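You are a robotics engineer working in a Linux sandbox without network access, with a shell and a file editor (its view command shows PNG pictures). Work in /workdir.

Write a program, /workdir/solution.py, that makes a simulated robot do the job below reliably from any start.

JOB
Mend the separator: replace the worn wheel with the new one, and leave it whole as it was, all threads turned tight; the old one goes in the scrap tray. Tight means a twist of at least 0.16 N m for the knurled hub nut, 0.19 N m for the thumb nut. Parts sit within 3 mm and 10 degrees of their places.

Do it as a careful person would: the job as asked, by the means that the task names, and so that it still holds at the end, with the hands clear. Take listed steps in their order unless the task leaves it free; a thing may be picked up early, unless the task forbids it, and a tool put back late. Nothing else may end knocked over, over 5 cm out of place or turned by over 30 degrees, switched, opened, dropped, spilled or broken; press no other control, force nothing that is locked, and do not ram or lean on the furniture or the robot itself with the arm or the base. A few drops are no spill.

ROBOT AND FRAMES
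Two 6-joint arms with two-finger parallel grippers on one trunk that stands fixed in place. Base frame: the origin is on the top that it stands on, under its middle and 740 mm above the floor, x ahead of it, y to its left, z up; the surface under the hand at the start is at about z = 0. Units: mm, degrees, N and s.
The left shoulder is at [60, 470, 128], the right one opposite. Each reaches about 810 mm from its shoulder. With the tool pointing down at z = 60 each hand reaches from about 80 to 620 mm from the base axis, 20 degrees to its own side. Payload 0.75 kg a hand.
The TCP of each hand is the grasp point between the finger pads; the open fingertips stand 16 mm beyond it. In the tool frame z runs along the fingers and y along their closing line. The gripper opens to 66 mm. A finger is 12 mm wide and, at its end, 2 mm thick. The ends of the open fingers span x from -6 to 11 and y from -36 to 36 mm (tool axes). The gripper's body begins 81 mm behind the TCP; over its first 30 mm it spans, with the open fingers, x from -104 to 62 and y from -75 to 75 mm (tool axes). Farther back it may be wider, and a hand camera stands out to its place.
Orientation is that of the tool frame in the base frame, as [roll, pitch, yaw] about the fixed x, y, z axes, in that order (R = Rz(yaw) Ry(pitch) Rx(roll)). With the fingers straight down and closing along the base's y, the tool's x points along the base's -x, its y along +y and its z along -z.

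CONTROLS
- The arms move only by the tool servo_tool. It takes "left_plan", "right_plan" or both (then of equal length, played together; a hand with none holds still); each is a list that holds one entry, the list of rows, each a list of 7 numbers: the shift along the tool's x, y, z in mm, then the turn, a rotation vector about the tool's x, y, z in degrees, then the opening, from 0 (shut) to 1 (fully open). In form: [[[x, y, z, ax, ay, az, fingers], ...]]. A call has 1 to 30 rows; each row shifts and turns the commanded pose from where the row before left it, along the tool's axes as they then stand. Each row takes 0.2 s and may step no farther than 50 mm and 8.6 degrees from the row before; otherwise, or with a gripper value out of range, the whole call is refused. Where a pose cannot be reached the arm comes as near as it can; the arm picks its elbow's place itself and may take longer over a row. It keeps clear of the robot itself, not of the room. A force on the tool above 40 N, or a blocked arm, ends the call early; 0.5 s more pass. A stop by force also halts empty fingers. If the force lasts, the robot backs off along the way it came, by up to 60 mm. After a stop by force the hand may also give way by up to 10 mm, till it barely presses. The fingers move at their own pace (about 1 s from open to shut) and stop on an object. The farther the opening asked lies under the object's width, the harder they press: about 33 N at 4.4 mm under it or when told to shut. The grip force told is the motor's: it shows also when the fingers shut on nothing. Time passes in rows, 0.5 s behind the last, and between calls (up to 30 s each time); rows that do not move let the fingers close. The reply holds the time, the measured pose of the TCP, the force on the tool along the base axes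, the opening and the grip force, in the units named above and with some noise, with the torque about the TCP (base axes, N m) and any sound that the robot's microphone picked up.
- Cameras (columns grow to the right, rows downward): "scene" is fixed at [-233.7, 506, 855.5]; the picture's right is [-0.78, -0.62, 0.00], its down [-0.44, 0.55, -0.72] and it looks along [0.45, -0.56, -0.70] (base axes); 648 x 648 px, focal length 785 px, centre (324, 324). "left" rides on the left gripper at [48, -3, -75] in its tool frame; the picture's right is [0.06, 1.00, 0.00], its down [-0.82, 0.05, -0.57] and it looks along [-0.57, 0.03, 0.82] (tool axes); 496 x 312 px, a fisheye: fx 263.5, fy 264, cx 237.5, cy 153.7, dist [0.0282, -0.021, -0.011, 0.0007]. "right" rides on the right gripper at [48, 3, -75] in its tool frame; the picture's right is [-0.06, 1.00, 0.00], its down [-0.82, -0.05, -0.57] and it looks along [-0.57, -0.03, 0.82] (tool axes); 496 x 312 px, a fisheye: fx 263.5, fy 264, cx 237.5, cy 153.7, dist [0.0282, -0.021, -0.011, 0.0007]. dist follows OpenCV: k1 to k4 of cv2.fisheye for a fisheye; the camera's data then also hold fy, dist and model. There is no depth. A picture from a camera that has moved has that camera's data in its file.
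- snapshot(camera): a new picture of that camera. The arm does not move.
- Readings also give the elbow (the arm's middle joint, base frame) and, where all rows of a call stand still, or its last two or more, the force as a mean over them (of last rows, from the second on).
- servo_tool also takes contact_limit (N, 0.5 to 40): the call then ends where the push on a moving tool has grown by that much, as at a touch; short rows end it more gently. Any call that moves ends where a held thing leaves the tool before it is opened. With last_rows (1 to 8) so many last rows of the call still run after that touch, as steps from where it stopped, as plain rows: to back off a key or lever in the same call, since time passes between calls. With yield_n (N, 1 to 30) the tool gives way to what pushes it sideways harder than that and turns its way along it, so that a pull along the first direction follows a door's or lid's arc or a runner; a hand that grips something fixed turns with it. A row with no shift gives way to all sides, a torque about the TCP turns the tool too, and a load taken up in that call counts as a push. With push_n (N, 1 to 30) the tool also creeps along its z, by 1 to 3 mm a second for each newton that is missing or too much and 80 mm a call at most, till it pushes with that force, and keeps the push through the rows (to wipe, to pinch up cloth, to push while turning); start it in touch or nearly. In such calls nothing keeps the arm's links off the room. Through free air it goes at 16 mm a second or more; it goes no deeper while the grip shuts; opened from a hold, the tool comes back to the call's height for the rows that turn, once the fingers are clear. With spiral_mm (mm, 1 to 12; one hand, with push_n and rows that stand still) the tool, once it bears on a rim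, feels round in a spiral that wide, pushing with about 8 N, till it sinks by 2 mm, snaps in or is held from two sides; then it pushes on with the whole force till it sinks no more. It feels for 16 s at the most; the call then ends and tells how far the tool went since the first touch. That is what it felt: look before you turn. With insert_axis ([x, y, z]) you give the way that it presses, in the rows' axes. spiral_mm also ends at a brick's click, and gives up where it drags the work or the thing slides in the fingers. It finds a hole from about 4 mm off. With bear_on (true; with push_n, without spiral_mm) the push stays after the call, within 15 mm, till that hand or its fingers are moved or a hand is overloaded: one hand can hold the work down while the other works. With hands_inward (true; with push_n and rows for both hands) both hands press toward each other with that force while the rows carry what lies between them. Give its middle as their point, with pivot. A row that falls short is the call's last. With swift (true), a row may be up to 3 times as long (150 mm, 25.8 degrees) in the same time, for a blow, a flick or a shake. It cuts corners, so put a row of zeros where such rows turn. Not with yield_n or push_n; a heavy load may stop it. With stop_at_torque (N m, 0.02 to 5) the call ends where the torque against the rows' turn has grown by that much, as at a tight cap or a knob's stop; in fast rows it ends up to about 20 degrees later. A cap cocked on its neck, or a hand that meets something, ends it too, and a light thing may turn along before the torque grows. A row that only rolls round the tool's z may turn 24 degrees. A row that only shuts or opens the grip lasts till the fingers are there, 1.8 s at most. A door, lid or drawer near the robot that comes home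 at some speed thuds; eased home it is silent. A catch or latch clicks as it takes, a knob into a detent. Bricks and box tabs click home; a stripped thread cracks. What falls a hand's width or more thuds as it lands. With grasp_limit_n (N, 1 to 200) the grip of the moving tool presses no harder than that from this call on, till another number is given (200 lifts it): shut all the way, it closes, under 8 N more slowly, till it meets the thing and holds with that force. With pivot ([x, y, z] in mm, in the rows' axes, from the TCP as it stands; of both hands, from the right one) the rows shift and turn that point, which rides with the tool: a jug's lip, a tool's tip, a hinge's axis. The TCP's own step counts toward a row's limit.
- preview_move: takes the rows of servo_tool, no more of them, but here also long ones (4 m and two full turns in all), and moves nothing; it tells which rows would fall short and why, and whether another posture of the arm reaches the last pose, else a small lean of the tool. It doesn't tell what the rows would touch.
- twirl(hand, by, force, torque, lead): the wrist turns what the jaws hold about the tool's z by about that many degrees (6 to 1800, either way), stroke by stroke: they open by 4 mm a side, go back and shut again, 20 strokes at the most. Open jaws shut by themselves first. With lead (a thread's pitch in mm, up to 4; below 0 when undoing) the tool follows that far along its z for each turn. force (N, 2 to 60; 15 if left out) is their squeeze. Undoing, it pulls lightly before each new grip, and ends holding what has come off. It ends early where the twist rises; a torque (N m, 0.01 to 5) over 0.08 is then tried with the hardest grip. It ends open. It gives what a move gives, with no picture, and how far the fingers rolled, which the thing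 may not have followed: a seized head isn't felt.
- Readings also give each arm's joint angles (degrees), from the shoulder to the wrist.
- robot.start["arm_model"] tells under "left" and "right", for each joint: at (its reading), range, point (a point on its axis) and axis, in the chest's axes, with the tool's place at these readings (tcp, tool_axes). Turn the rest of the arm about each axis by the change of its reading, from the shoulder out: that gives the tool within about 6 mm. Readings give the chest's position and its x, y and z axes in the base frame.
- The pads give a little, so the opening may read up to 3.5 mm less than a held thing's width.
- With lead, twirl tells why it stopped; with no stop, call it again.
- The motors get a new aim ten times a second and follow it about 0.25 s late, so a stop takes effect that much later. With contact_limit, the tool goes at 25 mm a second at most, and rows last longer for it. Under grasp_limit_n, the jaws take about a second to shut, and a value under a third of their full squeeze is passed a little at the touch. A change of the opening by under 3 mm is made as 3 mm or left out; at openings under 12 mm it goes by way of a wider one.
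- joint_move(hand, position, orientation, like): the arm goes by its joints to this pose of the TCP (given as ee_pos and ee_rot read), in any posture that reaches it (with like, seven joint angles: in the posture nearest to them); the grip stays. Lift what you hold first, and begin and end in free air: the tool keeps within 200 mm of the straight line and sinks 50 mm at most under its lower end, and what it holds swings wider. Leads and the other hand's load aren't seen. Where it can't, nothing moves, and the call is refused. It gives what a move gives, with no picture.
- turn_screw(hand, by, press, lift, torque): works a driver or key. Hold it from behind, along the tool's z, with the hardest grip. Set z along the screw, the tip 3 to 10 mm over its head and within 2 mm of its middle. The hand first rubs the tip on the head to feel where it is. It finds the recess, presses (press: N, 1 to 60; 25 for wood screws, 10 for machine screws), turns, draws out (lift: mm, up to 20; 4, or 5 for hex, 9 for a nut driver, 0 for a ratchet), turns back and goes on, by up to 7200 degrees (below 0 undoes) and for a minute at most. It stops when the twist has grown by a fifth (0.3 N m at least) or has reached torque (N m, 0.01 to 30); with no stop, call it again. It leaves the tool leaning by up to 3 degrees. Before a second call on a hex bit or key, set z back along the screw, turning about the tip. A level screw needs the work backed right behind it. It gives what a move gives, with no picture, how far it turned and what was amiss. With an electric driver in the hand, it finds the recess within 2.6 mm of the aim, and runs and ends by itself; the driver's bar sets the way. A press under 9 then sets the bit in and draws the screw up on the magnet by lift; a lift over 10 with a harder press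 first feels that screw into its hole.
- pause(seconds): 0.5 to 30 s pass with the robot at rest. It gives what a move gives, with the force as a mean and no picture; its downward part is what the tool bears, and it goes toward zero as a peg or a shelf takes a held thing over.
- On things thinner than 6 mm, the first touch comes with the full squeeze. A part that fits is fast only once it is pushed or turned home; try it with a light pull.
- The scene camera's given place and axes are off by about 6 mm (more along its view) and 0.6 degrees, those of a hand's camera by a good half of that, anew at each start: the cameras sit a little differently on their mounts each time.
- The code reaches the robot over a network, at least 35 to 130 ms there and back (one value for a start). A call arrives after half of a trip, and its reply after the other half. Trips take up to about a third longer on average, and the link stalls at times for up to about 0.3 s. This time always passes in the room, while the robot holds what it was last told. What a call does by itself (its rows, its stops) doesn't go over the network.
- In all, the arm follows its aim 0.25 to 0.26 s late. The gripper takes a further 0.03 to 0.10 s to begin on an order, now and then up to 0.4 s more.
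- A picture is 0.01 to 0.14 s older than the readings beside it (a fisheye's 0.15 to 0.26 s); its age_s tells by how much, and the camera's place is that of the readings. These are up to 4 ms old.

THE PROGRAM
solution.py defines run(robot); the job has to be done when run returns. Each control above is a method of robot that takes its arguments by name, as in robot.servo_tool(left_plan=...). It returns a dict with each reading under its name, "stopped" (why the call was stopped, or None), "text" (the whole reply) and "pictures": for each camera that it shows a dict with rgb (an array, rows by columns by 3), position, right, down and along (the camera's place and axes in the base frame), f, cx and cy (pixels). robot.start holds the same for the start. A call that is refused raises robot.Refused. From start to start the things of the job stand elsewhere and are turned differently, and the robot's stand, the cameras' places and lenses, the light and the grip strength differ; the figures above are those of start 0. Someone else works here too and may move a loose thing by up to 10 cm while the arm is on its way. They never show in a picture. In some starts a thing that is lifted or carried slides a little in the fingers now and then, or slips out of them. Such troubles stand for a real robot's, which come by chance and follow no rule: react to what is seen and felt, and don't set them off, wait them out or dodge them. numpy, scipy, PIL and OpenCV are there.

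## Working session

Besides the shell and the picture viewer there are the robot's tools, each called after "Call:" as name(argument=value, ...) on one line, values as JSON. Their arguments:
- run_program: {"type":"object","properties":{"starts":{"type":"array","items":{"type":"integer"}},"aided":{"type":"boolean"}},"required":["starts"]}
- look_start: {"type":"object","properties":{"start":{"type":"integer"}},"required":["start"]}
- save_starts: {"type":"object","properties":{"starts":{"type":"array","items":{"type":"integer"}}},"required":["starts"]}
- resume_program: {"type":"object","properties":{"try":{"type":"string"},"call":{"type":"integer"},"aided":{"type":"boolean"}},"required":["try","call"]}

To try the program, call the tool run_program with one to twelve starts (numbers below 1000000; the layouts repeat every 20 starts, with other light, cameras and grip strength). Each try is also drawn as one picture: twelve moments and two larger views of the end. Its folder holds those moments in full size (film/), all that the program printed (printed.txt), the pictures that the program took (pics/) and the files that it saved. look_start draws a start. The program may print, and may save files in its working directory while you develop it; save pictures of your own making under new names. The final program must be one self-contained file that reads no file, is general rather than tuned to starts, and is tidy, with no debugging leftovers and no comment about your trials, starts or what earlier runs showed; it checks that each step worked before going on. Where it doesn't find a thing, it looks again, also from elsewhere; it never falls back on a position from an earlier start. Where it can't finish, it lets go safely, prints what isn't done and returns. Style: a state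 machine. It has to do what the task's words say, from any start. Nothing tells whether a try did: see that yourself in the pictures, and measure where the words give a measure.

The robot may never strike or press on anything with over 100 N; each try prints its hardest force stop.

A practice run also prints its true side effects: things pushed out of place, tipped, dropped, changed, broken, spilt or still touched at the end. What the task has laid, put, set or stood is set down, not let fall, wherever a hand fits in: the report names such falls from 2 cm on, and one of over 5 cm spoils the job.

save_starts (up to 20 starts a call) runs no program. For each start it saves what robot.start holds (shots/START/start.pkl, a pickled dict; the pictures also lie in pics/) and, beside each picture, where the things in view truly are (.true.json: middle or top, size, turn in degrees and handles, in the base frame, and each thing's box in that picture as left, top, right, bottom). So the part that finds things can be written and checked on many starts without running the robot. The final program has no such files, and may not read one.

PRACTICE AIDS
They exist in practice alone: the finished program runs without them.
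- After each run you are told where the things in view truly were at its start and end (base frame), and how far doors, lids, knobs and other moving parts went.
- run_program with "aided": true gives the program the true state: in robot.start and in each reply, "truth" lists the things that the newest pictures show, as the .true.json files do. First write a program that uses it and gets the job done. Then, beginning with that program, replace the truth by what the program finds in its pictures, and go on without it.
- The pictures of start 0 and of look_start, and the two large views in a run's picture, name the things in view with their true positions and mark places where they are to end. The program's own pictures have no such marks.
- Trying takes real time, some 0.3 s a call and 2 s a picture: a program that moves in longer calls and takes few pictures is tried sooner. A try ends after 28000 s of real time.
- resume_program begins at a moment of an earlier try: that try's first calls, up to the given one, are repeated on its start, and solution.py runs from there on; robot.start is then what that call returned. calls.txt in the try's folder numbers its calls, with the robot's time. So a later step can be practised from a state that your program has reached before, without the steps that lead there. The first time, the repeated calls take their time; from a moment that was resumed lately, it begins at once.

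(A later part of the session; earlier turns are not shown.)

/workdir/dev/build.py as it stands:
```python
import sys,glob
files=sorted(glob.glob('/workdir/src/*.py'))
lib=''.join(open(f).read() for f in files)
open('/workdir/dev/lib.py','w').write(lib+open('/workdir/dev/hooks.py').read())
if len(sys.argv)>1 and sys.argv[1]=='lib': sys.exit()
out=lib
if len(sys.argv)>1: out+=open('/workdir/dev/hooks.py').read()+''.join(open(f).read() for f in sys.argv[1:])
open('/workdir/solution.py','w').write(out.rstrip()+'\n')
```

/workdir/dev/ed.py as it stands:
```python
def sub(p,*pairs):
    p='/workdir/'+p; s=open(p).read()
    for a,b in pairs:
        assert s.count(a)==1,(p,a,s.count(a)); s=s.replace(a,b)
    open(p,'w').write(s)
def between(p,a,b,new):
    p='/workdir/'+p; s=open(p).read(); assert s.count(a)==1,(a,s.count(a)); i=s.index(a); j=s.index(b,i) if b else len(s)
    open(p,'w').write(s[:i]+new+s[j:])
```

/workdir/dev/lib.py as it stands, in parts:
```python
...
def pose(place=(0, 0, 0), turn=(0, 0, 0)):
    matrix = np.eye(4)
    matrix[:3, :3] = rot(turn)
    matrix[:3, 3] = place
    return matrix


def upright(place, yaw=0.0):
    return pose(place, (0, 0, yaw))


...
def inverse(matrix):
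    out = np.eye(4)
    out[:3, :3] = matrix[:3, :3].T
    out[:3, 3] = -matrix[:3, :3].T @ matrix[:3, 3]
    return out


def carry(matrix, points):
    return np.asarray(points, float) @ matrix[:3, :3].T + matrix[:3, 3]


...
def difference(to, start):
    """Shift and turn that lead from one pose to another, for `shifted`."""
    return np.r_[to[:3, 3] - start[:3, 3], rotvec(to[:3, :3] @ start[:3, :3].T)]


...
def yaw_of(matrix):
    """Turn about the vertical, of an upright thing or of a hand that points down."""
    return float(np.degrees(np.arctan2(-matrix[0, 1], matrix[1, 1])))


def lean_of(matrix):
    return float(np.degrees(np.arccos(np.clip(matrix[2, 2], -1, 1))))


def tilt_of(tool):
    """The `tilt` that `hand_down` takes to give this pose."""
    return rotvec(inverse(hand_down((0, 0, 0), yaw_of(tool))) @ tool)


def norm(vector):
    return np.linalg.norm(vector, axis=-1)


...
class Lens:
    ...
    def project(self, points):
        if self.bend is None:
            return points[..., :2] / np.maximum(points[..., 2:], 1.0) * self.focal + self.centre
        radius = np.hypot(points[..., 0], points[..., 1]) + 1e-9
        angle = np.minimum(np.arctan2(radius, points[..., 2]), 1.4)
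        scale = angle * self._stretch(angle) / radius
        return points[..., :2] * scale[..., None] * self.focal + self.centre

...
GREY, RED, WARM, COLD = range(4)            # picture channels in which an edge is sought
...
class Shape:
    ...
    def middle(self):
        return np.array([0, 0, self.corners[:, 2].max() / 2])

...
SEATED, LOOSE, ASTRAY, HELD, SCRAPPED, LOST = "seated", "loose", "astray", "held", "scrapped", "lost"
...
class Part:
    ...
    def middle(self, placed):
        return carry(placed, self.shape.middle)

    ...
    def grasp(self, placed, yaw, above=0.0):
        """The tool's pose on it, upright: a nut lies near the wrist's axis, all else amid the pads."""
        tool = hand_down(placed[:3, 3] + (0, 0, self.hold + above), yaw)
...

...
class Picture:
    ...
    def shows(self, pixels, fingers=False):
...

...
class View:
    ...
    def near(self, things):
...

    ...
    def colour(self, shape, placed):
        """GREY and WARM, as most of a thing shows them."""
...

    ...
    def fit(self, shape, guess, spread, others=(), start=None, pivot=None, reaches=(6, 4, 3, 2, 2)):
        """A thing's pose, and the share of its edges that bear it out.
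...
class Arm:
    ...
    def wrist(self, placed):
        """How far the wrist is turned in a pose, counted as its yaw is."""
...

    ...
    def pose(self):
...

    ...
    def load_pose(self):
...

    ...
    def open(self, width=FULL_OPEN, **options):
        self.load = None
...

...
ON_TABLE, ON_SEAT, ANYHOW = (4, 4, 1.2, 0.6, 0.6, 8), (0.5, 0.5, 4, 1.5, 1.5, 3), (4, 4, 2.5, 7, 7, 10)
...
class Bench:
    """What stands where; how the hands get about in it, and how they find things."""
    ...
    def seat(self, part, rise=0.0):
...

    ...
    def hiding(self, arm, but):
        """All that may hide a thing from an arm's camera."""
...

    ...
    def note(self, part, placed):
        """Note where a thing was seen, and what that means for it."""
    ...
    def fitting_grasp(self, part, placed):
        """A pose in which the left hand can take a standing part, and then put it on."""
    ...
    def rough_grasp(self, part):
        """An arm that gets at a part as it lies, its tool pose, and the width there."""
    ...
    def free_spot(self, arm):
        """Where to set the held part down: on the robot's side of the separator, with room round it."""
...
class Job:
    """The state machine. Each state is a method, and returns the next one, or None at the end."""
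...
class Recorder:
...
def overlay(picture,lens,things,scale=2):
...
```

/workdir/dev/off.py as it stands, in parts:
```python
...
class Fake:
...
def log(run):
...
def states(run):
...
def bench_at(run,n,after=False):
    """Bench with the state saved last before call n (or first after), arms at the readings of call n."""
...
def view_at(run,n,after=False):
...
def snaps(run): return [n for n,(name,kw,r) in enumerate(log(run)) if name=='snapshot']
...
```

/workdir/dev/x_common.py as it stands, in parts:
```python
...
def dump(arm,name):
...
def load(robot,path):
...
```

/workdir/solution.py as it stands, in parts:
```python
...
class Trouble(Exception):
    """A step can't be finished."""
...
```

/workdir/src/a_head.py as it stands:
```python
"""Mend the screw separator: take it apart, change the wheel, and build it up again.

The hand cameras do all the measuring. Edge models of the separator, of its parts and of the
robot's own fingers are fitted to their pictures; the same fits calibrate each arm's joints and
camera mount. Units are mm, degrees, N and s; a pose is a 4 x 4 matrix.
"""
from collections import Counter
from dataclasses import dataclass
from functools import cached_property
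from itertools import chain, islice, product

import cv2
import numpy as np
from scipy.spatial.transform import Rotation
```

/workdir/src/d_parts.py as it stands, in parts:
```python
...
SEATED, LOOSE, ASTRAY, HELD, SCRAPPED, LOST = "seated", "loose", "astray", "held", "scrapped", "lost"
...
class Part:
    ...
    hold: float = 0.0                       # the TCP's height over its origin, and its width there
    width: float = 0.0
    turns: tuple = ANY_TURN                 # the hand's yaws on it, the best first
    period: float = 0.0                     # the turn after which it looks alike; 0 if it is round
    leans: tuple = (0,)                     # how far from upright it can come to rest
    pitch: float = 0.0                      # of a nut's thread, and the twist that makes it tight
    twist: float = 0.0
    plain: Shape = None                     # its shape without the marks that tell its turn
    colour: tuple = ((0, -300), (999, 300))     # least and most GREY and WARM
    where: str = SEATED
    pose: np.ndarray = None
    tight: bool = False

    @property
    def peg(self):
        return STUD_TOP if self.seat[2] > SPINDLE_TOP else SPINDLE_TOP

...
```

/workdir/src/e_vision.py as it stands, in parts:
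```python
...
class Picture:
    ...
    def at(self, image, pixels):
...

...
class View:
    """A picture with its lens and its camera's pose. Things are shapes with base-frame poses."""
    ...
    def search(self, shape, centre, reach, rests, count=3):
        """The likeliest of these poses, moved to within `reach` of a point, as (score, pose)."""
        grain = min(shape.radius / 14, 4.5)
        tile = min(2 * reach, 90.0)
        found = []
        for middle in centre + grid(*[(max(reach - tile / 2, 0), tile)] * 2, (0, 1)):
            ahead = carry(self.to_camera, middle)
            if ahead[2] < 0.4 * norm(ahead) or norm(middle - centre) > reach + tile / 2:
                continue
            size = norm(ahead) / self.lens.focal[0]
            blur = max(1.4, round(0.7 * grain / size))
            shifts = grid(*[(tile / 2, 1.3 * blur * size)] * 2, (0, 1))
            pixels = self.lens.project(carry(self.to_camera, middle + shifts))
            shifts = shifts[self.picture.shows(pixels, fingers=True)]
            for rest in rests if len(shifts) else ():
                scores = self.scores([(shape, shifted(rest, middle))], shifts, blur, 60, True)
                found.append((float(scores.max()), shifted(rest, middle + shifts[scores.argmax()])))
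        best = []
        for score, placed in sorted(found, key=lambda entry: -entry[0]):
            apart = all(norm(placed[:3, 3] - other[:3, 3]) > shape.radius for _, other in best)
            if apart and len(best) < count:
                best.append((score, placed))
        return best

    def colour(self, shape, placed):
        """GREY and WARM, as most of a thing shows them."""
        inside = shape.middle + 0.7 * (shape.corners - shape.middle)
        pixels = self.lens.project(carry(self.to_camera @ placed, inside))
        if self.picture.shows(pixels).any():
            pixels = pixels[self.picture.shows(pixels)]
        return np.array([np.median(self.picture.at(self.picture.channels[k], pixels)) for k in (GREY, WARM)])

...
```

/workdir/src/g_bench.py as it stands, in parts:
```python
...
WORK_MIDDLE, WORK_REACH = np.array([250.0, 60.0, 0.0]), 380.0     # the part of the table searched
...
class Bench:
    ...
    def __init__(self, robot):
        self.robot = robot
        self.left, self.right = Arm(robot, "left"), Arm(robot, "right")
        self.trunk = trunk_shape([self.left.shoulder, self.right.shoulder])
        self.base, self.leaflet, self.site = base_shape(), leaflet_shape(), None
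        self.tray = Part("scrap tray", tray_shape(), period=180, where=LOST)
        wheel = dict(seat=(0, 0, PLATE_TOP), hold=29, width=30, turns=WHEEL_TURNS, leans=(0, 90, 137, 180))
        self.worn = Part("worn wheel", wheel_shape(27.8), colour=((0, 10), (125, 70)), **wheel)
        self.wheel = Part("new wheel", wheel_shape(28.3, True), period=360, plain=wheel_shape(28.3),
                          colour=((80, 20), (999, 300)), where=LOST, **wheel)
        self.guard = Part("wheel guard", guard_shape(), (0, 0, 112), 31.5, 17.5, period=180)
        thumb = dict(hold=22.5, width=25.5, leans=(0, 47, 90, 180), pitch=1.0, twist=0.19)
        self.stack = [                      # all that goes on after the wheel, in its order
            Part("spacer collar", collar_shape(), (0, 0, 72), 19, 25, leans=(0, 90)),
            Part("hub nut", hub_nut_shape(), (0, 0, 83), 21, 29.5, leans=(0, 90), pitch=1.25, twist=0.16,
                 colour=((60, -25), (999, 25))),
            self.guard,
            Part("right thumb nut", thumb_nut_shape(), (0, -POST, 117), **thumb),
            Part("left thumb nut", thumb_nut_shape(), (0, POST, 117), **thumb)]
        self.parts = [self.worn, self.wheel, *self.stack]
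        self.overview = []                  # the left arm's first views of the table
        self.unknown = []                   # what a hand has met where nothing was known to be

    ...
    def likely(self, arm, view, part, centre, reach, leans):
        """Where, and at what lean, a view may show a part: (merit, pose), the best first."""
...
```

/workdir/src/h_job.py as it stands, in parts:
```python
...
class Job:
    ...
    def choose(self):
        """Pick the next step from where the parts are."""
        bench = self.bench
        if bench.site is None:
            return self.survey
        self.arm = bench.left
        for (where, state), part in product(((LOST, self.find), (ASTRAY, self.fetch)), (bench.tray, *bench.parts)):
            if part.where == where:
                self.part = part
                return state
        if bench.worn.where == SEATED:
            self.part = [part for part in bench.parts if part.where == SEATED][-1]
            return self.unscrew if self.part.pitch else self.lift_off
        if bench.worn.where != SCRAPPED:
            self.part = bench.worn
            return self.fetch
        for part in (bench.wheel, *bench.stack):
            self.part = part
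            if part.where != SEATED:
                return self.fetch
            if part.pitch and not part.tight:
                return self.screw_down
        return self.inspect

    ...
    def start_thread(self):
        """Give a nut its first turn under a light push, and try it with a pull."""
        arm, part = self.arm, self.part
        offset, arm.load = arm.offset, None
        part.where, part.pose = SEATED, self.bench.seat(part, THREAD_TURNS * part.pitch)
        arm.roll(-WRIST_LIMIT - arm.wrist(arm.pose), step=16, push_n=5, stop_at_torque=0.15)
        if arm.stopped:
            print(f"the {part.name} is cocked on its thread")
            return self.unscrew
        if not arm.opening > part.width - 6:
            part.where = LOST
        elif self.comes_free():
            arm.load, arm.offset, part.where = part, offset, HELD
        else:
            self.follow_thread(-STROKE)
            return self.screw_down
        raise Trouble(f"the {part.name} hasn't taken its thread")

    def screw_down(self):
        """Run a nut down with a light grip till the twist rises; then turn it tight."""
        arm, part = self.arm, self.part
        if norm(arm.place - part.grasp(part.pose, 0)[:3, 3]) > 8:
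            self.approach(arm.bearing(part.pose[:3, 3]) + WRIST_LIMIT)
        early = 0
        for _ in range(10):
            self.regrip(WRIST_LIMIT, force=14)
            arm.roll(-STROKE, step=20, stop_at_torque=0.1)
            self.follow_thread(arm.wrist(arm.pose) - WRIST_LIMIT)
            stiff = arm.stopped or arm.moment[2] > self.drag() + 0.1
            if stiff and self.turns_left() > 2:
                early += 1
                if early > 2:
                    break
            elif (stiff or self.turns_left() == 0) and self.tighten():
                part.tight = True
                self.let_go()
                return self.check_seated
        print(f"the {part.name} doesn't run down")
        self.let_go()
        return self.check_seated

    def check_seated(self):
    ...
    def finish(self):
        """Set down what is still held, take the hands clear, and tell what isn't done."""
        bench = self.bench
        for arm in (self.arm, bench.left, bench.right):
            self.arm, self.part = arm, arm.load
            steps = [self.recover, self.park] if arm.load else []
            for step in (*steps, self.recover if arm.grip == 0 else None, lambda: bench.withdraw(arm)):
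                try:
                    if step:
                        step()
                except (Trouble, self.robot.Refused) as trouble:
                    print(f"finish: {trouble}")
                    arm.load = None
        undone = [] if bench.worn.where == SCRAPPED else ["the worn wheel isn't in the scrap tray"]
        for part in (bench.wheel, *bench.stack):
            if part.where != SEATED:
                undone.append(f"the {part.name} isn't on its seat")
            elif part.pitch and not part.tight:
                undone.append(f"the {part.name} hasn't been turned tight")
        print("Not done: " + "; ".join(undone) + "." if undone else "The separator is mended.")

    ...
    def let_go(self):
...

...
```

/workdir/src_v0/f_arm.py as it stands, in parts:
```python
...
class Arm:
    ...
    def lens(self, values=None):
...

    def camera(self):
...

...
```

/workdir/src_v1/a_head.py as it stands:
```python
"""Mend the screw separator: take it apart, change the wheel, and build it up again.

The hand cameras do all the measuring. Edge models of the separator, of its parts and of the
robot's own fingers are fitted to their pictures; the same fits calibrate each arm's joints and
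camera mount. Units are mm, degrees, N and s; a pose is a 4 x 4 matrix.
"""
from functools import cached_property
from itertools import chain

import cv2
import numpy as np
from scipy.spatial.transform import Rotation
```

```bash
cd /workdir; cat > dev/trace.py <<'EOF'

# ---- dev tracing
def _fmt(a): return np.array2string(np.asarray(a),precision=1,suppress_small=True,separator=',').replace(' ','')
def _P(T): return None if T is None else _fmt(np.r_[T[:3,3],yaw_of(T),lean_of(T)])
def _truth(robot,part):
    key={'hub nut':'knurled hub nut'}.get(part.name,'thumb nut' if 'thumb' in part.name else part.name)
    return ' '.join(f"T{_fmt(t['centre'][:2])}z{t['foot_top_z'][0]:.0f}y{t['yaw']:.0f}t{t['tilt']}" for t in (robot.truth or []) if t['name']==key and 'centre' in t)
def _state(job):
    b=job.bench
    return dict(site=b.site,parts=[(p.where,p.pose,p.tight) for p in (*b.parts,b.tray)],drags=job.drags,arm=job.arm.side,part=job.part and job.part.name,
        arms={a.side:dict({k:getattr(a,k) for k in('values','covariance','calibrated','grip','span','offset','command','joints','opening','force','moment')},load=a.load and a.load.name) for a in(b.left,b.right)})
def _restore(job,s):
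    b=job.bench; b.site=s['site']; job.drags=s['drags']; names={p.name:p for p in (*b.parts,b.tray)}
    for p,v in zip((*b.parts,b.tray),s['parts']): p.where,p.pose,p.tight=v
    for a in(b.left,b.right):
        a.__dict__.update(s['arms'][a.side]); a.load=names.get(a.load)
    job.arm=getattr(b,s['arm']); job.part=names.get(s['part'])
STATES='survey find unscrew lift_off draw_off park scrap fetch put_on start_thread screw_down check_seated inspect recover finish'.split()
def _wrap_state(name):
    f=getattr(Job,name)
    def g(self):
        r=self.robot
        print(f'== {name} [{self.part and self.part.name}] call {r.n} t {r.t:.0f} cpu {time.process_time():.0f}',flush=True)
        os.makedirs('states',exist_ok=True); pickle.dump((name,_state(self)),open(f'states/{r.n}_{name}.pkl','wb'))
        if 'BEFORE' in globals():
            other=BEFORE(self,name)
            if other is not None: return other if other else None
        return f(self)
    g.__name__=name; setattr(Job,name,g)
for _n in dir(Job):
    if _n in STATES or _n in globals().get('MORE_STATES',()): _wrap_state(_n)
def _after(cls,name,say):
    f=getattr(cls,name)
    def g(self,*a,**k):
        out=f(self,*a,**k); s=say(self,out,*a,**k)
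        if s: print('   '+s,flush=True)
        return out
    setattr(cls,name,g)
_last={}
def _fit_say(v,out,shape,guess,spread,*a,**k):
    _last.setdefault('all',[]).append(f'sup {out[1]:.2f} d{_fmt(difference(out[0],guess))}'); _last['v']=(v,shape,out[0])
def _pic(tag,robot,shown=None):
    if 'v' in _last:
        v,shape,P=_last.pop('v'); os.makedirs('seen',exist_ok=True); cv2.imwrite(f'seen/{robot.n:03}_{tag}.jpg',overlay(v.picture,v.lens,v.near([(shape,P if shown is None else shown)]))[...,::-1])
    return ' | '.join(_last.pop('all',[])[-4:])
_after(View,'fit',_fit_say)
_after(View,'colour',lambda v,out,*a:_last.setdefault('all',[]).append('col'+_fmt(out)))
_after(Bench,'sight',lambda b,out,arm,view,part,reach:f"sight [{b.robot.n}] {arm.side} {part.name} -> {_P(out)} {_truth(b.robot,part)} {_pic('sight',b.robot)}")
_after(Bench,'likely',lambda b,out,arm,view,part,*a:f"likely [{b.robot.n}] {part.name} -> {[(round(m,2),_P(T)) for m,T in out[:3]]} {_truth(b.robot,part)} {_pic('likely',b.robot,out[0][1] if out else None) and ''}")
_after(Bench,'note',lambda b,out,part,placed:f"note {part.name} {part.where}" if part.where!=LOOSE else None)
_after(Bench,'free_spot',lambda b,out,arm:f"spot {_P(out[0])} rest {_P(out[1])}")
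_after(Bench,'see_seated',lambda b,out,view,part,*a,**k:f"seated {part.name} -> {out} {_truth(b.robot,part)} {_pic('seated',b.robot)}")
_after(Bench,'see_grip',lambda b,out,arm:f"grip [{b.robot.n}] {out} off {_fmt(arm.offset[:3,3])} at {_P(arm.load_pose)} {_truth(b.robot,arm.load)} {_pic('grip',b.robot)}")
_after(Bench,'calibrate',lambda b,out,arm,guess:f"calibrate {arm.side} {out} {_fmt(arm.values)} {_truth(b.robot,b.guard)}")
def _rd(a):
    T=a.pose; s=f"[{a.robot.n}] tcp {_fmt(T[:3,3])} w {a.wrist(T):.0f} op {a.opening} F {_fmt(a.force)} Mz {a.moment[2]:.2f}"
    if a.load: s+=f' load {_fmt(a.load_pose[:3,3])}'
    return s+(' STOP' if a.stopped else '')
_after(Arm,'lower',lambda a,out,t,*x,**k:f"lower {_rd(a)} err {_fmt(difference(a.pose,t))}")
_after(Arm,'nudge',lambda a,out,s,*x,**k:f"nudge {_fmt(s)} {_rd(a)}")
_after(Arm,'roll',lambda a,out,s,*x,**k:f"roll {s:.0f} {_rd(a)}" if a.grip==0 else None)
_after(Arm,'shut',lambda a,out,*x,**k:f"shut {_rd(a)} sq {a.robot.last[a.side+'_finger_force']}")
_after(Arm,'settle',lambda a,out,t,within=.7,*x,**k:f"settle [{a.robot.n}] err {_fmt(difference(a.pose,t))}" if within<1 else None)
_after(Arm,'push',lambda a,out,f,**k:f"push {f} {k} {_rd(a)}")
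def run(robot):
    robot=Recorder(robot); resume=globals().get('RESUME')
    if resume:
        folder,n,name=resume; now=robot.start; robot.start=pickle.load(open(f'/workdir/runs/{folder}/start.pkl','rb')); robot.n=n
    pickle.dump(robot.start,open('start.pkl','wb'))
    job=Job(robot)
    if resume:
        _restore(job,pickle.load(open(f'/workdir/runs/{folder}/states/{n}_{name}.pkl','rb'))[1]); job.survey=getattr(job,name)
    job.run(); print('drags',_fmt(np.array(job.drags)*100),'END t',robot.t,'cpu',round(time.process_time()))
MOST_TROUBLES=globals().get('DEV_TROUBLES',8)
EOF
python3 dev/build.py lib
cat > /tmp/t1.py <<'EOF'
from off import *
import time
W={0:(160,-38,-178),1:(105,2,92),2:(147,7,-55),3:(163,59,120),4:(315,-177,-176),5:(263,-109,111),6:(219,29,80),7:(199,147,-30),8:(277,-82,-87),9:(204,-112,33),10:(333,-132,-110),11:(379,-141,-127),12:(286,-115,164),13:(377,-129,119),14:(283,-118,-139),15:(243,193,-20),16:(156,-88,31),17:(337,-144,-71),18:(174,68,54),19:(366,-135,4)}
for s,(x,y,yaw) in W.items():
    X=230 if s in(5,15,16) else 280 if s in (0,13) else 330
    b=Bench(Fake(pickle.load(open(f'shots/{s}/start.pkl','rb'))))
    b.site=upright((X,60,0)); b.tray.pose=upright((X+10,320,0)); b.tray.where=LOOSE
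    for p in b.parts:
        if p.where==SEATED: p.pose=b.seat(p)
    t0=time.process_time()
    b.note(b.wheel,upright((x,y,0),yaw-90+180))
    msg=f'{s} {b.wheel.where}'
    if b.wheel.where==ASTRAY:
        try:
            arm,tool,width=b.rough_grasp(b.wheel); msg+=f' {arm.side} yaw {yaw_of(tool):.0f} tilt {tilt_of(tool).round()} w {width}'
            arm.load=b.wheel; arm.offset=inverse(tool)@b.wheel.pose; b.wheel.where=HELD; arm.opening=arm.span=width-2
            pl,rest=b.free_spot(arm); msg+=f' -> {rest[:3,3].round()} y{yaw_of(rest):.0f}'; arm.load=None; b.note(b.wheel,rest); msg+=' '+b.wheel.where
        except Trouble as e: msg+=' TROUBLE '+str(e)
    arm=b.left
    for p in b.stack[::-1]:
        tool=p.grasp(p.pose,0); arm.load=p; arm.offset=inverse(tool)@p.pose; p.where=HELD; arm.opening=arm.span=p.width-2
        try:
            pl,rest=b.free_spot(arm); arm.load=None; b.note(p,rest); msg+=f' | {(rest[:2,3]-(X,60)).round()} y{yaw_of(rest):.0f} {p.where[0]}'
        except Trouble as e: msg+=' TROUBLE '+str(e); arm.load=None
    msg+=' ok '+str([b.fitting_grasp(p,p.pose) is not None for p in (b.wheel,*b.stack) if p.pose is not None].count(True))
    print(msg,f'{time.process_time()-t0:.1f}s',flush=True)
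EOF
dev/py /tmp/t1.py
```

```text
0 loose | [-100.   40.] y-180 l | [-100.  100.] y-180 l | [-180.   60.] y-0 l | [-100.  160.] y-0 l | [-40. 140.] y90 l ok 6 2.5s
1 loose | [-100.   40.] y-180 l | [-100.  100.] y-180 l | [-180.   80.] y-0 l | [-120.  -20.] y-90 l | [-40. 140.] y90 l ok 6 4.9s
2 loose | [-100.   40.] y-180 l | [-100.  100.] y-180 l | [-180.   80.] y-0 l | [-100.  160.] y-0 l | [-40. 140.] y90 l ok 6 3.9s
3 loose | [-100.   40.] y-180 l | [-100.  100.] y-180 l | [-160.  160.] y-45 l | [-120.  -60.] y-90 l | [-40. 140.] y90 l ok 6 4.3s
4 astray right yaw 49 tilt [0. 0. 0.] w 30 -> [210.  60.   0.] y-45 loose | [-100.   80.] y-180 l | [-40. 140.] y90 l | [-160.  140.] y-45 l | [-120.  -80.] y-45 l | [-200.   20.] y-0 l ok 6 5.5s
5 astray right yaw -59 tilt [0. 0. 0.] w 30 -> [110.  80.   0.] y-10 loose | [-100.  100.] y-180 l | [-40. 140.] y90 l | [-160.  160.] y-45 l | [-100. -100.] y-45 l | [ -40. -140.] y-90 l ok 6 4.8s
6 astray left yaw -175 tilt [0. 0. 0.] w 30 -> [210. 100.   0.] y-105 loose | [-100.  120.] y-135 l | [-40. 140.] y90 l | [-160.  -60.] y-135 l | [-160.  120.] y-0 l | [-100.  180.] y-0 l ok 6 4.5s
7 loose | [-100.   20.] y-180 l | [-40. 140.] y90 l | [-180.  -20.] y45 l | [-100.  160.] y-0 l | [-100. -100.] y-45 l ok 6 3.8s
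8 astray right yaw -89 tilt [0. 0. 0.] w 30 -> [210.  80.   0.] y-88 loose | [-100.  100.] y-180 l | [-40. 140.] y90 l | [-160.  -80.] y-135 l | [-160.  100.] y-0 l | [-100.  160.] y-0 l ok 6 5.3s
9 astray right yaw 68 tilt [0. 0. 0.] w 30 -> [210.  80.   0.] y-125 loose | [-100.  100.] y-180 l | [-40. 140.] y90 l | [-160.  -80.] y-135 l | [-160.  100.] y-0 l | [-100.  160.] y-0 l ok 6 5.0s
10 astray right yaw 36 tilt [0. 0. 0.] w 30 -> [210.  80.   0.] y124 loose | [-100.  100.] y-180 l | [-40. 140.] y90 l | [-160.  -80.] y-135 l | [-160.  100.] y-0 l | [-100.  160.] y-0 l ok 6 4.8s
11 astray right yaw 106 tilt [0. 0. 0.] w 30 -> [210.  60.   0.] y37 loose | [-100.   80.] y-180 l | [-40. 140.] y90 l | [-160.  140.] y-45 l | [-120.  -80.] y-45 l | [-200.   20.] y-0 l ok 6 4.4s
12 astray right yaw 13 tilt [0. 0. 0.] w 30 -> [210.  60.   0.] y-29 loose | [-100.   80.] y-180 l | [-40. 140.] y90 l | [-160.  140.] y-45 l | [-120.  -80.] y-45 l | [-200.   20.] y-0 l ok 6 5.2s
13 astray right yaw -88 tilt [-0. 20.  0.] w 30 -> [140.  40.   0.] y72 loose | [-100.   40.] y-180 l | [-100.  100.] y-180 l | [-180.  120.] y-0 l | [-100.  160.] y-0 l | [-40. 140.] y90 l ok 6 5.4s
14 astray right yaw 13 tilt [0. 0. 0.] w 30 -> [210.  80.   0.] y118 loose | [-100.  100.] y-180 l | [-40. 140.] y90 l | [-160.  -80.] y-135 l | [-160.  100.] y-0 l | [-100.  160.] y-0 l ok 6 5.0s
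15 astray left yaw 63 tilt [ 0. 20.  0.] w 30 -> [130. 160.   0.] y-173 loose | [-140.   40.] y135 l | [-40. 140.] y90 l | [-160.  180.] y-45 l | [-100. -100.] y-45 l | [ -40. -140.] y-90 l ok 6 5.2s
16 astray left yaw -95 tilt [ 0.  0. -0.] w 30 -> [110. 100.   0.] y126 loose | [-80. 120.] y135 l | [-140.  120.] y-45 l | [ -80. -140.] y-135 l | [-100.  180.] y-0 l | [  0. 140.] y90 l ok 6 4.4s
17 astray right yaw 35 tilt [0. 0. 0.] w 30 -> [210.  60.   0.] y74 loose | [-100.   80.] y-180 l | [-40. 140.] y90 l | [-160.  140.] y-45 l | [-120.  -80.] y-45 l | [-200.   20.] y-0 l ok 6 3.6s
18 loose | [-100.   60.] y-180 l | [-100.  120.] y-135 l | [-100. -120.] y-135 l | [-160.  100.] y-0 l | [-40. 140.] y90 l ok 6 3.2s
19 astray right yaw 93 tilt [0. 0. 0.] w 30 -> [210.  80.   0.] y-179 loose | [-100.  100.] y-180 l | [-40. 140.] y90 l | [-160.  -80.] y-135 l | [-160.  100.] y-0 l | [-100.  160.] y-0 l ok 6 4.8s
```

```bash
cd /workdir; cat > /tmp/t2.py <<'EOF'
from off import *
import time
for run in ['011_start0','011_start1','011_start4','011_start7','011_start11','011_start15']:
    L=log(run); S=states(run)
    sn=snaps(run)
    b=bench_at(run,sn[6],True) if False else None
    print(run,[(k,f.split('/')[-1].split('_',1)[1][:-4]) for k,f in S][:12],sn[:12])
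EOF
dev/py /tmp/t2.py; grep -n "sight.*worn\|seated worn\|grip.*worn\|scrap" runs/011_start4/printed.txt | head; grep -n "sight.*worn" runs/011_start*/printed.txt | cut -c1-200
```

```text
011_start0 [(0, 'survey'), (10, 'find'), (12, 'find'), (25, 'unscrew'), (71, 'draw_off'), (72, 'park'), (79, 'unscrew'), (125, 'draw_off'), (126, 'park'), (133, 'lift_off'), (140, 'draw_off'), (141, 'park')] [2, 4, 6, 8, 10, 12, 14, 17, 19, 21, 23, 25]
011_start1 [(0, 'survey'), (10, 'find'), (12, 'find'), (25, 'unscrew'), (74, 'draw_off'), (75, 'park'), (82, 'unscrew'), (136, 'draw_off'), (137, 'park'), (144, 'lift_off'), (149, 'draw_off'), (150, 'park')] [2, 4, 6, 8, 10, 12, 14, 17, 19, 21, 23, 25]
011_start4 [(0, 'survey'), (11, 'find'), (13, 'find'), (26, 'unscrew'), (74, 'draw_off'), (75, 'park'), (82, 'unscrew'), (136, 'draw_off'), (137, 'park'), (144, 'lift_off'), (151, 'draw_off'), (152, 'park')] [3, 5, 7, 9, 11, 13, 16, 18, 20, 22, 24, 26]
011_start7 [(0, 'survey'), (10, 'find'), (12, 'find'), (15, 'unscrew'), (64, 'draw_off'), (65, 'park'), (72, 'unscrew'), (115, 'draw_off'), (116, 'park'), (123, 'lift_off'), (133, 'draw_off'), (134, 'park')] [2, 4, 6, 8, 10, 12, 13, 15, 68, 72, 119, 123]
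011_start11 [(0, 'survey'), (10, 'find'), (12, 'find'), (25, 'unscrew'), (75, 'draw_off'), (76, 'park'), (83, 'unscrew'), (134, 'draw_off'), (135, 'park'), (142, 'lift_off'), (149, 'draw_off'), (150, 'park')] [2, 4, 6, 8, 10, 12, 15, 17, 19, 21, 23, 25]
011_start15 [(0, 'survey'), (11, 'find'), (13, 'find'), (15, 'unscrew'), (55, 'draw_off'), (56, 'park'), (63, 'unscrew'), (112, 'draw_off'), (113, 'park'), (120, 'lift_off'), (128, 'draw_off'), (129, 'park')] [1, 3, 5, 7, 9, 11, 13, 15, 59, 63, 116, 120]
3:== find [scrap tray] call 11 t 27
4:   sight left scrap tray -> [332.,320.9,2.5,0.5] T[340.,320.]z0y-90t0 sup 0.93 d[0.7,-1.,2.5,-0.3,-0.7,0.5]
120:   sight left worn wheel -> [228.3,-58.4,0.1,-29.5] T[233.,-60.]z0y-114t0 sup 0.88 d[0.1,0.1,0.1,-0.4,-0.2,-0.]
122:   sight left worn wheel -> [228.2,-58.8,-0.4,-29.5] T[233.,-60.]z0y-114t0 sup 0.86 d[-0.1,-0.4,-0.4,-0.1,-0.4,0.]
126:== scrap [worn wheel] call 253 t 474
127:   sight left scrap tray -> [330.9,318.8,3.3,0.4] T[340.,320.]z0y-90t0 sup 0.77 d[-1.1,-2.2,0.8,-0.1,-0.3,-0.1]
130:   sight left worn wheel -> [328.3,319.,6.2,60.3] T[336.,318.]z4y-23t0 sup 0.82 d[0.5,-0.1,-1.2,-0.7,0.1,0.]
131:   sight left scrap tray -> [331.7,321.1,2.7,0.5] T[340.,320.]z0y-90t0 sup 0.92 d[0.8,-1.5,-0.6,-0.2,-0.5,0.]
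334:   sight left worn wheel -> [328.2,319.2,6.3,60.3] T[336.,318.]z4y-23t0 sup 0.87 d[-0.,0.1,0.1,-0.3,0.1,0.]
runs/011_start0/printed.txt:117:   sight left worn wheel -> [82.1,-97.6,2.8,15.5] T[83.,-98.]z0y-68t0 sup 0.90 d[0.2,1.2,2.8,-0.4,-0.5,-0.]
runs/011_start0/printed.txt:119:   sight left worn wheel -> [82.,-97.5,2.7,15.5] T[83.,-98.]z0y-68t0 sup 0.92 d[-0.2,0.1,-0.1,-0.3,-0.3,-0.]
runs/011_start0/printed.txt:127:   sight left worn wheel -> [282.,322.2,4.9,60.6] T[287.,320.]z4y-22t0 sup 0.79 d[0.7,0.1,-1.6,-0.4,-0.,0.1]
runs/011_start1/printed.txt:117:   sight left worn wheel -> [330.9,315.,5.8,59.5] T[338.,317.]z4y-23t0 sup 0.80 d[0.9,-1.,-1.7,-0.5,-0.2,0.1]
runs/011_start11/printed.txt:121:   sight left worn wheel -> [139.5,24.4,-0.3,60.3] T[132.,21.]z0y-24t0 sup 0.84 d[-0.3,0.1,-0.3,-0.4,-0.2,-0.]
runs/011_start11/printed.txt:123:   sight left worn wheel -> [139.7,23.6,-0.7,60.3] T[132.,21.]z0y-24t0 sup 0.86 d[0.3,-0.8,-0.3,-0.5,-0.2,-0.]
runs/011_start15/printed.txt:118:   sight left worn wheel -> [237.,328.5,4.8,61.5] T[238.,318.]z4y-24t0 sup 0.80 d[0.7,-0.3,-1.,-0.5,0.,0.1]
runs/011_start4/printed.txt:120:   sight left worn wheel -> [228.3,-58.4,0.1,-29.5] T[233.,-60.]z0y-114t0 sup 0.88 d[0.1,0.1,0.1,-0.4,-0.2,-0.]
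runs/011_start4/printed.txt:122:   sight left worn wheel -> [228.2,-58.8,-0.4,-29.5] T[233.,-60.]z0y-114t0 sup 0.86 d[-0.1,-0.4,-0.4,-0.1,-0.4,0.]
runs/011_start4/printed.txt:130:   sight left worn wheel -> [328.3,319.,6.2,60.3] T[336.,318.]z4y-23t0 sup 0.82 d[0.5,-0.1,-1.2,-0.7,0.1,0.]
runs/011_start4/printed.txt:334:   sight left worn wheel -> [328.2,319.2,6.3,60.3] T[336.,318.]z4y-23t0 sup 0.87 d[-0.,0.1,0.1,-0.3,0.1,0.]
runs/011_start7/printed.txt:114:   sight left worn wheel -> [339.8,319.8,5.6,60.] T[338.,319.]z4y-23t0 sup 0.78 d[0.7,-0.9,-1.4,-0.4,-0.1,0.]
```

```bash
cd /workdir; cat > /tmp/t3.py <<'EOF'
from off import *
import time
for run in ['011_start0','011_start1','011_start4','011_start7','011_start11','011_start15']:
    L=log(run); sn=snaps(run)
    out=[]
    for n in sn:
        if n<10: continue
        try: b,arm,v=view_at(run,n,True)
        except IndexError: continue
        if arm is None: continue
        for p in (b.worn,b.wheel):
            if p.where in(LOOSE,SCRAPPED) and p.pose is not None:
                px=v.lens.project(carry(v.to_camera,p.middle(p.pose)))
                if v.picture.shows(px) and norm(p.pose[:3,3]-v.camera[:3,3])<260:
                    P,sup=v.fit(p.plain or p.shape,p.pose,ON_TABLE,b.hiding(arm,p))
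                    if sup>.6: out.append(f'{p.name[0]}{n}{v.colour(p.plain or p.shape,P).round().astype(int)}')
    print(run,' '.join(o for o in out if o[0]=='w'),'\n   ',' '.join(o for o in out if o[0]=='n'))
EOF
dev/py /tmp/t3.py
```

```text
011_start0 w239[42 54] w257[49 52] w259[50 50] 
    n14[89 85] n75[107  87] n79[105  90] n129[115  89] n133[115  90] n234[124  84] n239[122  84] n241[123  85] n296[77 85]
011_start1 w250[50 50] w252[51 51] 
    n14[54 83] n140[134  87]
011_start4 w241[49 53] w261[51 50] w263[49 48] w646[48 49] 
    n26[97 84] n280[75 85]
011_start7 w238[50 53] w240[50 52] 
    n119[196  42] n123[237  56] n205[83 86] n216[113  89] n220[109  89] n276[67 85]
011_start11 w243[45 57] 
    n25[89 84]
011_start15 w219[50 55] w221[48 54] 
    n15[92 87] n215[171  90] n219[105  89] n234[63 92] n238[73 93] n267[76 90] n283[74 89]
```

```bash
cd /workdir; cat > /tmp/e1.py <<'EOF'
from ed import *
sub('src/e_vision.py',('''        """GREY and WARM, as most of a thing shows them."""''','''        """How bright, and how brassy, most of a thing looks; glare pales brass, and brightens it."""'''),
('''        return np.array([np.median(self.picture.at(self.picture.channels[k], pixels)) for k in (GREY, WARM)])''',
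'''        grey, warm = (np.median(self.picture.at(self.picture.channels[k], pixels)) for k in (GREY, WARM))
        return np.array([grey, warm + grey / 4])'''))
sub('src/d_parts.py',('# least and most GREY and WARM','# the least and most that `View.colour` may give'))
sub('src/g_bench.py',('colour=((0, 10), (125, 70))','colour=((0, 30), (150, 80))'),('colour=((80, 20), (999, 300))','colour=((0, 78), (999, 300))'),('colour=((60, -25), (999, 25))','colour=((60, -10), (999, 85))'))
EOF
dev/py /tmp/e1.py; python3 dev/build.py lib
cat > /tmp/t4.py <<'EOF'
from off import *
import time
# search for the wheel and the tray in the logged overview / start pictures
for run in ['011_start0','011_start1','011_start4','011_start7','011_start11','011_start15']:
    L=log(run); sn=snaps(run)
    truth={t['name']:t for l in L[:30] for t in (l[2].get('truth') or [])}
    print(run,truth['new wheel']['centre'] if 'new wheel' in truth else None)
    for n in [k for k in sn if k<27]:
        b,arm,v=view_at(run,max(n,0),True)
        if n<12: 
            pass
        b.wheel.where=LOST; b.wheel.pose=None
        t0=time.process_time()
        f=b.likely(b.left,v,b.wheel,WORK_MIDDLE,WORK_REACH,(0,))
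        t1=time.process_time()
        g=b.likely(b.left,v,b.tray,WORK_MIDDLE,WORK_REACH,(0,))
        print('  ',n,arm.side if arm else 'scene',[(round(m,2),T[:3,3].round().tolist(),round(yaw_of(T))) for m,T in f[:3]],f'{t1-t0:.1f}s','tray',[(round(m,2),T[:3,3].round().tolist()) for m,T in g[:2]],f'{time.process_time()-t1:.1f}s')
EOF
dev/py /tmp/t4.py
```

```text
Still running in the background as job /tmp/bash_jobs.1000/f65b7c3c0da3 (pid 3680).
```

```bash
cat /tmp/bash_jobs.1000/f65b7c3c0da3/stdout /tmp/bash_jobs.1000/f65b7c3c0da3/stderr
```

```text
(no output)
```

```bash
kill -- -$(cat /tmp/bash_jobs.1000/f65b7c3c0da3/pid); cd /workdir; sed -i "s/for run in \[.*\]:/for run in ['011_start4']:/" /tmp/t4.py; timeout 200 dev/py -u /tmp/t4.py
```

```text
011_start4 [315.0, -177.0, 11.0]
   3 left [(np.float64(1.49), [312.0, -178.0, -2.0], 120)] 1.5s tray [(np.float64(1.34), [330.0, 320.0, 3.0]), (np.float64(0.75), [380.0, 125.0, 0.0])] 10.8s
   5 left [(np.float64(1.6), [311.0, -177.0, -1.0], -147)] 1.7s tray [(np.float64(1.05), [328.0, 322.0, 1.0]), (np.float64(0.4), [396.0, 124.0, -0.0])] 11.7s
   7 left [] 1.2s tray [(np.float64(1.28), [333.0, 322.0, -0.0]), (np.float64(0.72), [327.0, 193.0, -0.0])] 11.8s
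   9 left [(np.float64(1.46), [311.0, -178.0, -1.0], 100)] 1.7s tray [(np.float64(0.76), [393.0, 202.0, 0.0]), (np.float64(0.67), [366.0, 53.0, 0.0])] 10.5s
   11 left [(np.float64(1.56), [312.0, -178.0, -2.0], 80)] 1.5s tray [(np.float64(1.33), [330.0, 321.0, 1.0]), (np.float64(0.81), [376.0, 120.0, -0.0])] 9.2s
   13 left [] 0.8s tray [(np.float64(1.57), [332.0, 321.0, 3.0]), (np.float64(0.69), [333.0, 226.0, 2.0])] 7.7s
   16 right [] 1.4s tray [(np.float64(1.34), [331.0, 319.0, 2.0]), (np.float64(0.69), [-104.0, 113.0, -0.0])] 13.9s
   18 right [(np.float64(0.29), [351.0, 240.0, 0.0], 0)] 1.2s tray [(np.float64(1.37), [331.0, 320.0, 2.0]), (np.float64(0.46), [366.0, 82.0, -0.0])] 10.4s
   20 right [(np.float64(0.3), [295.0, 207.0, 0.0], 0), (np.float64(0.28), [315.0, 259.0, 0.0], 0)] 1.2s tray [(np.float64(1.37), [332.0, 318.0, 2.0]), (np.float64(0.74), [106.0, 380.0, 0.0])] 13.5s
   22 right [(np.float64(1.52), [312.0, -176.0, -1.0], 10)] 1.8s tray [(np.float64(0.89), [383.0, 159.0, -0.0]), (np.float64(0.59), [367.0, 68.0, 0.0])] 11.5s
   24 right [] 1.4s tray [(np.float64(1.37), [331.0, 318.0, 2.0]), (np.float64(0.53), [350.0, 184.0, -1.0])] 11.5s
   26 right [(np.float64(1.54), [312.0, -176.0, -1.0], -82)] 1.5s tray [(np.float64(0.35), [344.0, -43.0, 0.0]), (np.float64(0.31), [378.0, 98.0, 0.0])] 9.3s
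```

```bash
cd /workdir; cat > /tmp/e2.py <<'EOF'
from ed import *
sub('src/e_vision.py',('tile = min(2 * reach, 90.0)','tile = min(2 * reach, max(90.0, 1.6 * shape.radius))'))
sub('src/h_job.py',('''        for (where, state), part in product(((LOST, self.find), (ASTRAY, self.fetch)), (bench.tray, *bench.parts)):
            if part.where == where:
                self.part = part
                return state
''','''        for where, part in product((LOST, ASTRAY), (bench.tray, *bench.parts)):
            if part.where == where:
                self.part = part
                return self.find if where == LOST else self.fetch
'''),
('''        print(f"the {part.name} doesn't run down")
        self.let_go()
        return self.check_seated
''','''        part.where = LOST
        raise Trouble(f"the {part.name} doesn't run down")
'''))
between('src/h_job.py','''        for arm in (self.arm, bench.left, bench.right):
            self.arm, self.part = arm, arm.load''','''        undone = [] if''','''        steps = [self.recover] if self.arm.grip == 0 else []
        steps += [self.park] if self.arm.load else []
        for step in (*steps, partial(bench.withdraw, bench.left), partial(bench.withdraw, bench.right)):
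            try:
                step()
            except (Trouble, self.robot.Refused) as trouble:
                print(f"finish: {trouble}")
''')
sub('src/a_head.py',('import cached_property','import cached_property, partial'))
EOF
dev/py /tmp/e2.py; python3 dev/build.py dev/trace.py; python3 -c "
import ast;ast.parse(open('/workdir/solution.py').read())"; awk 'length>112{print FILENAME": "FNR": "length}' src/*.py
```

```text
(no output)
```

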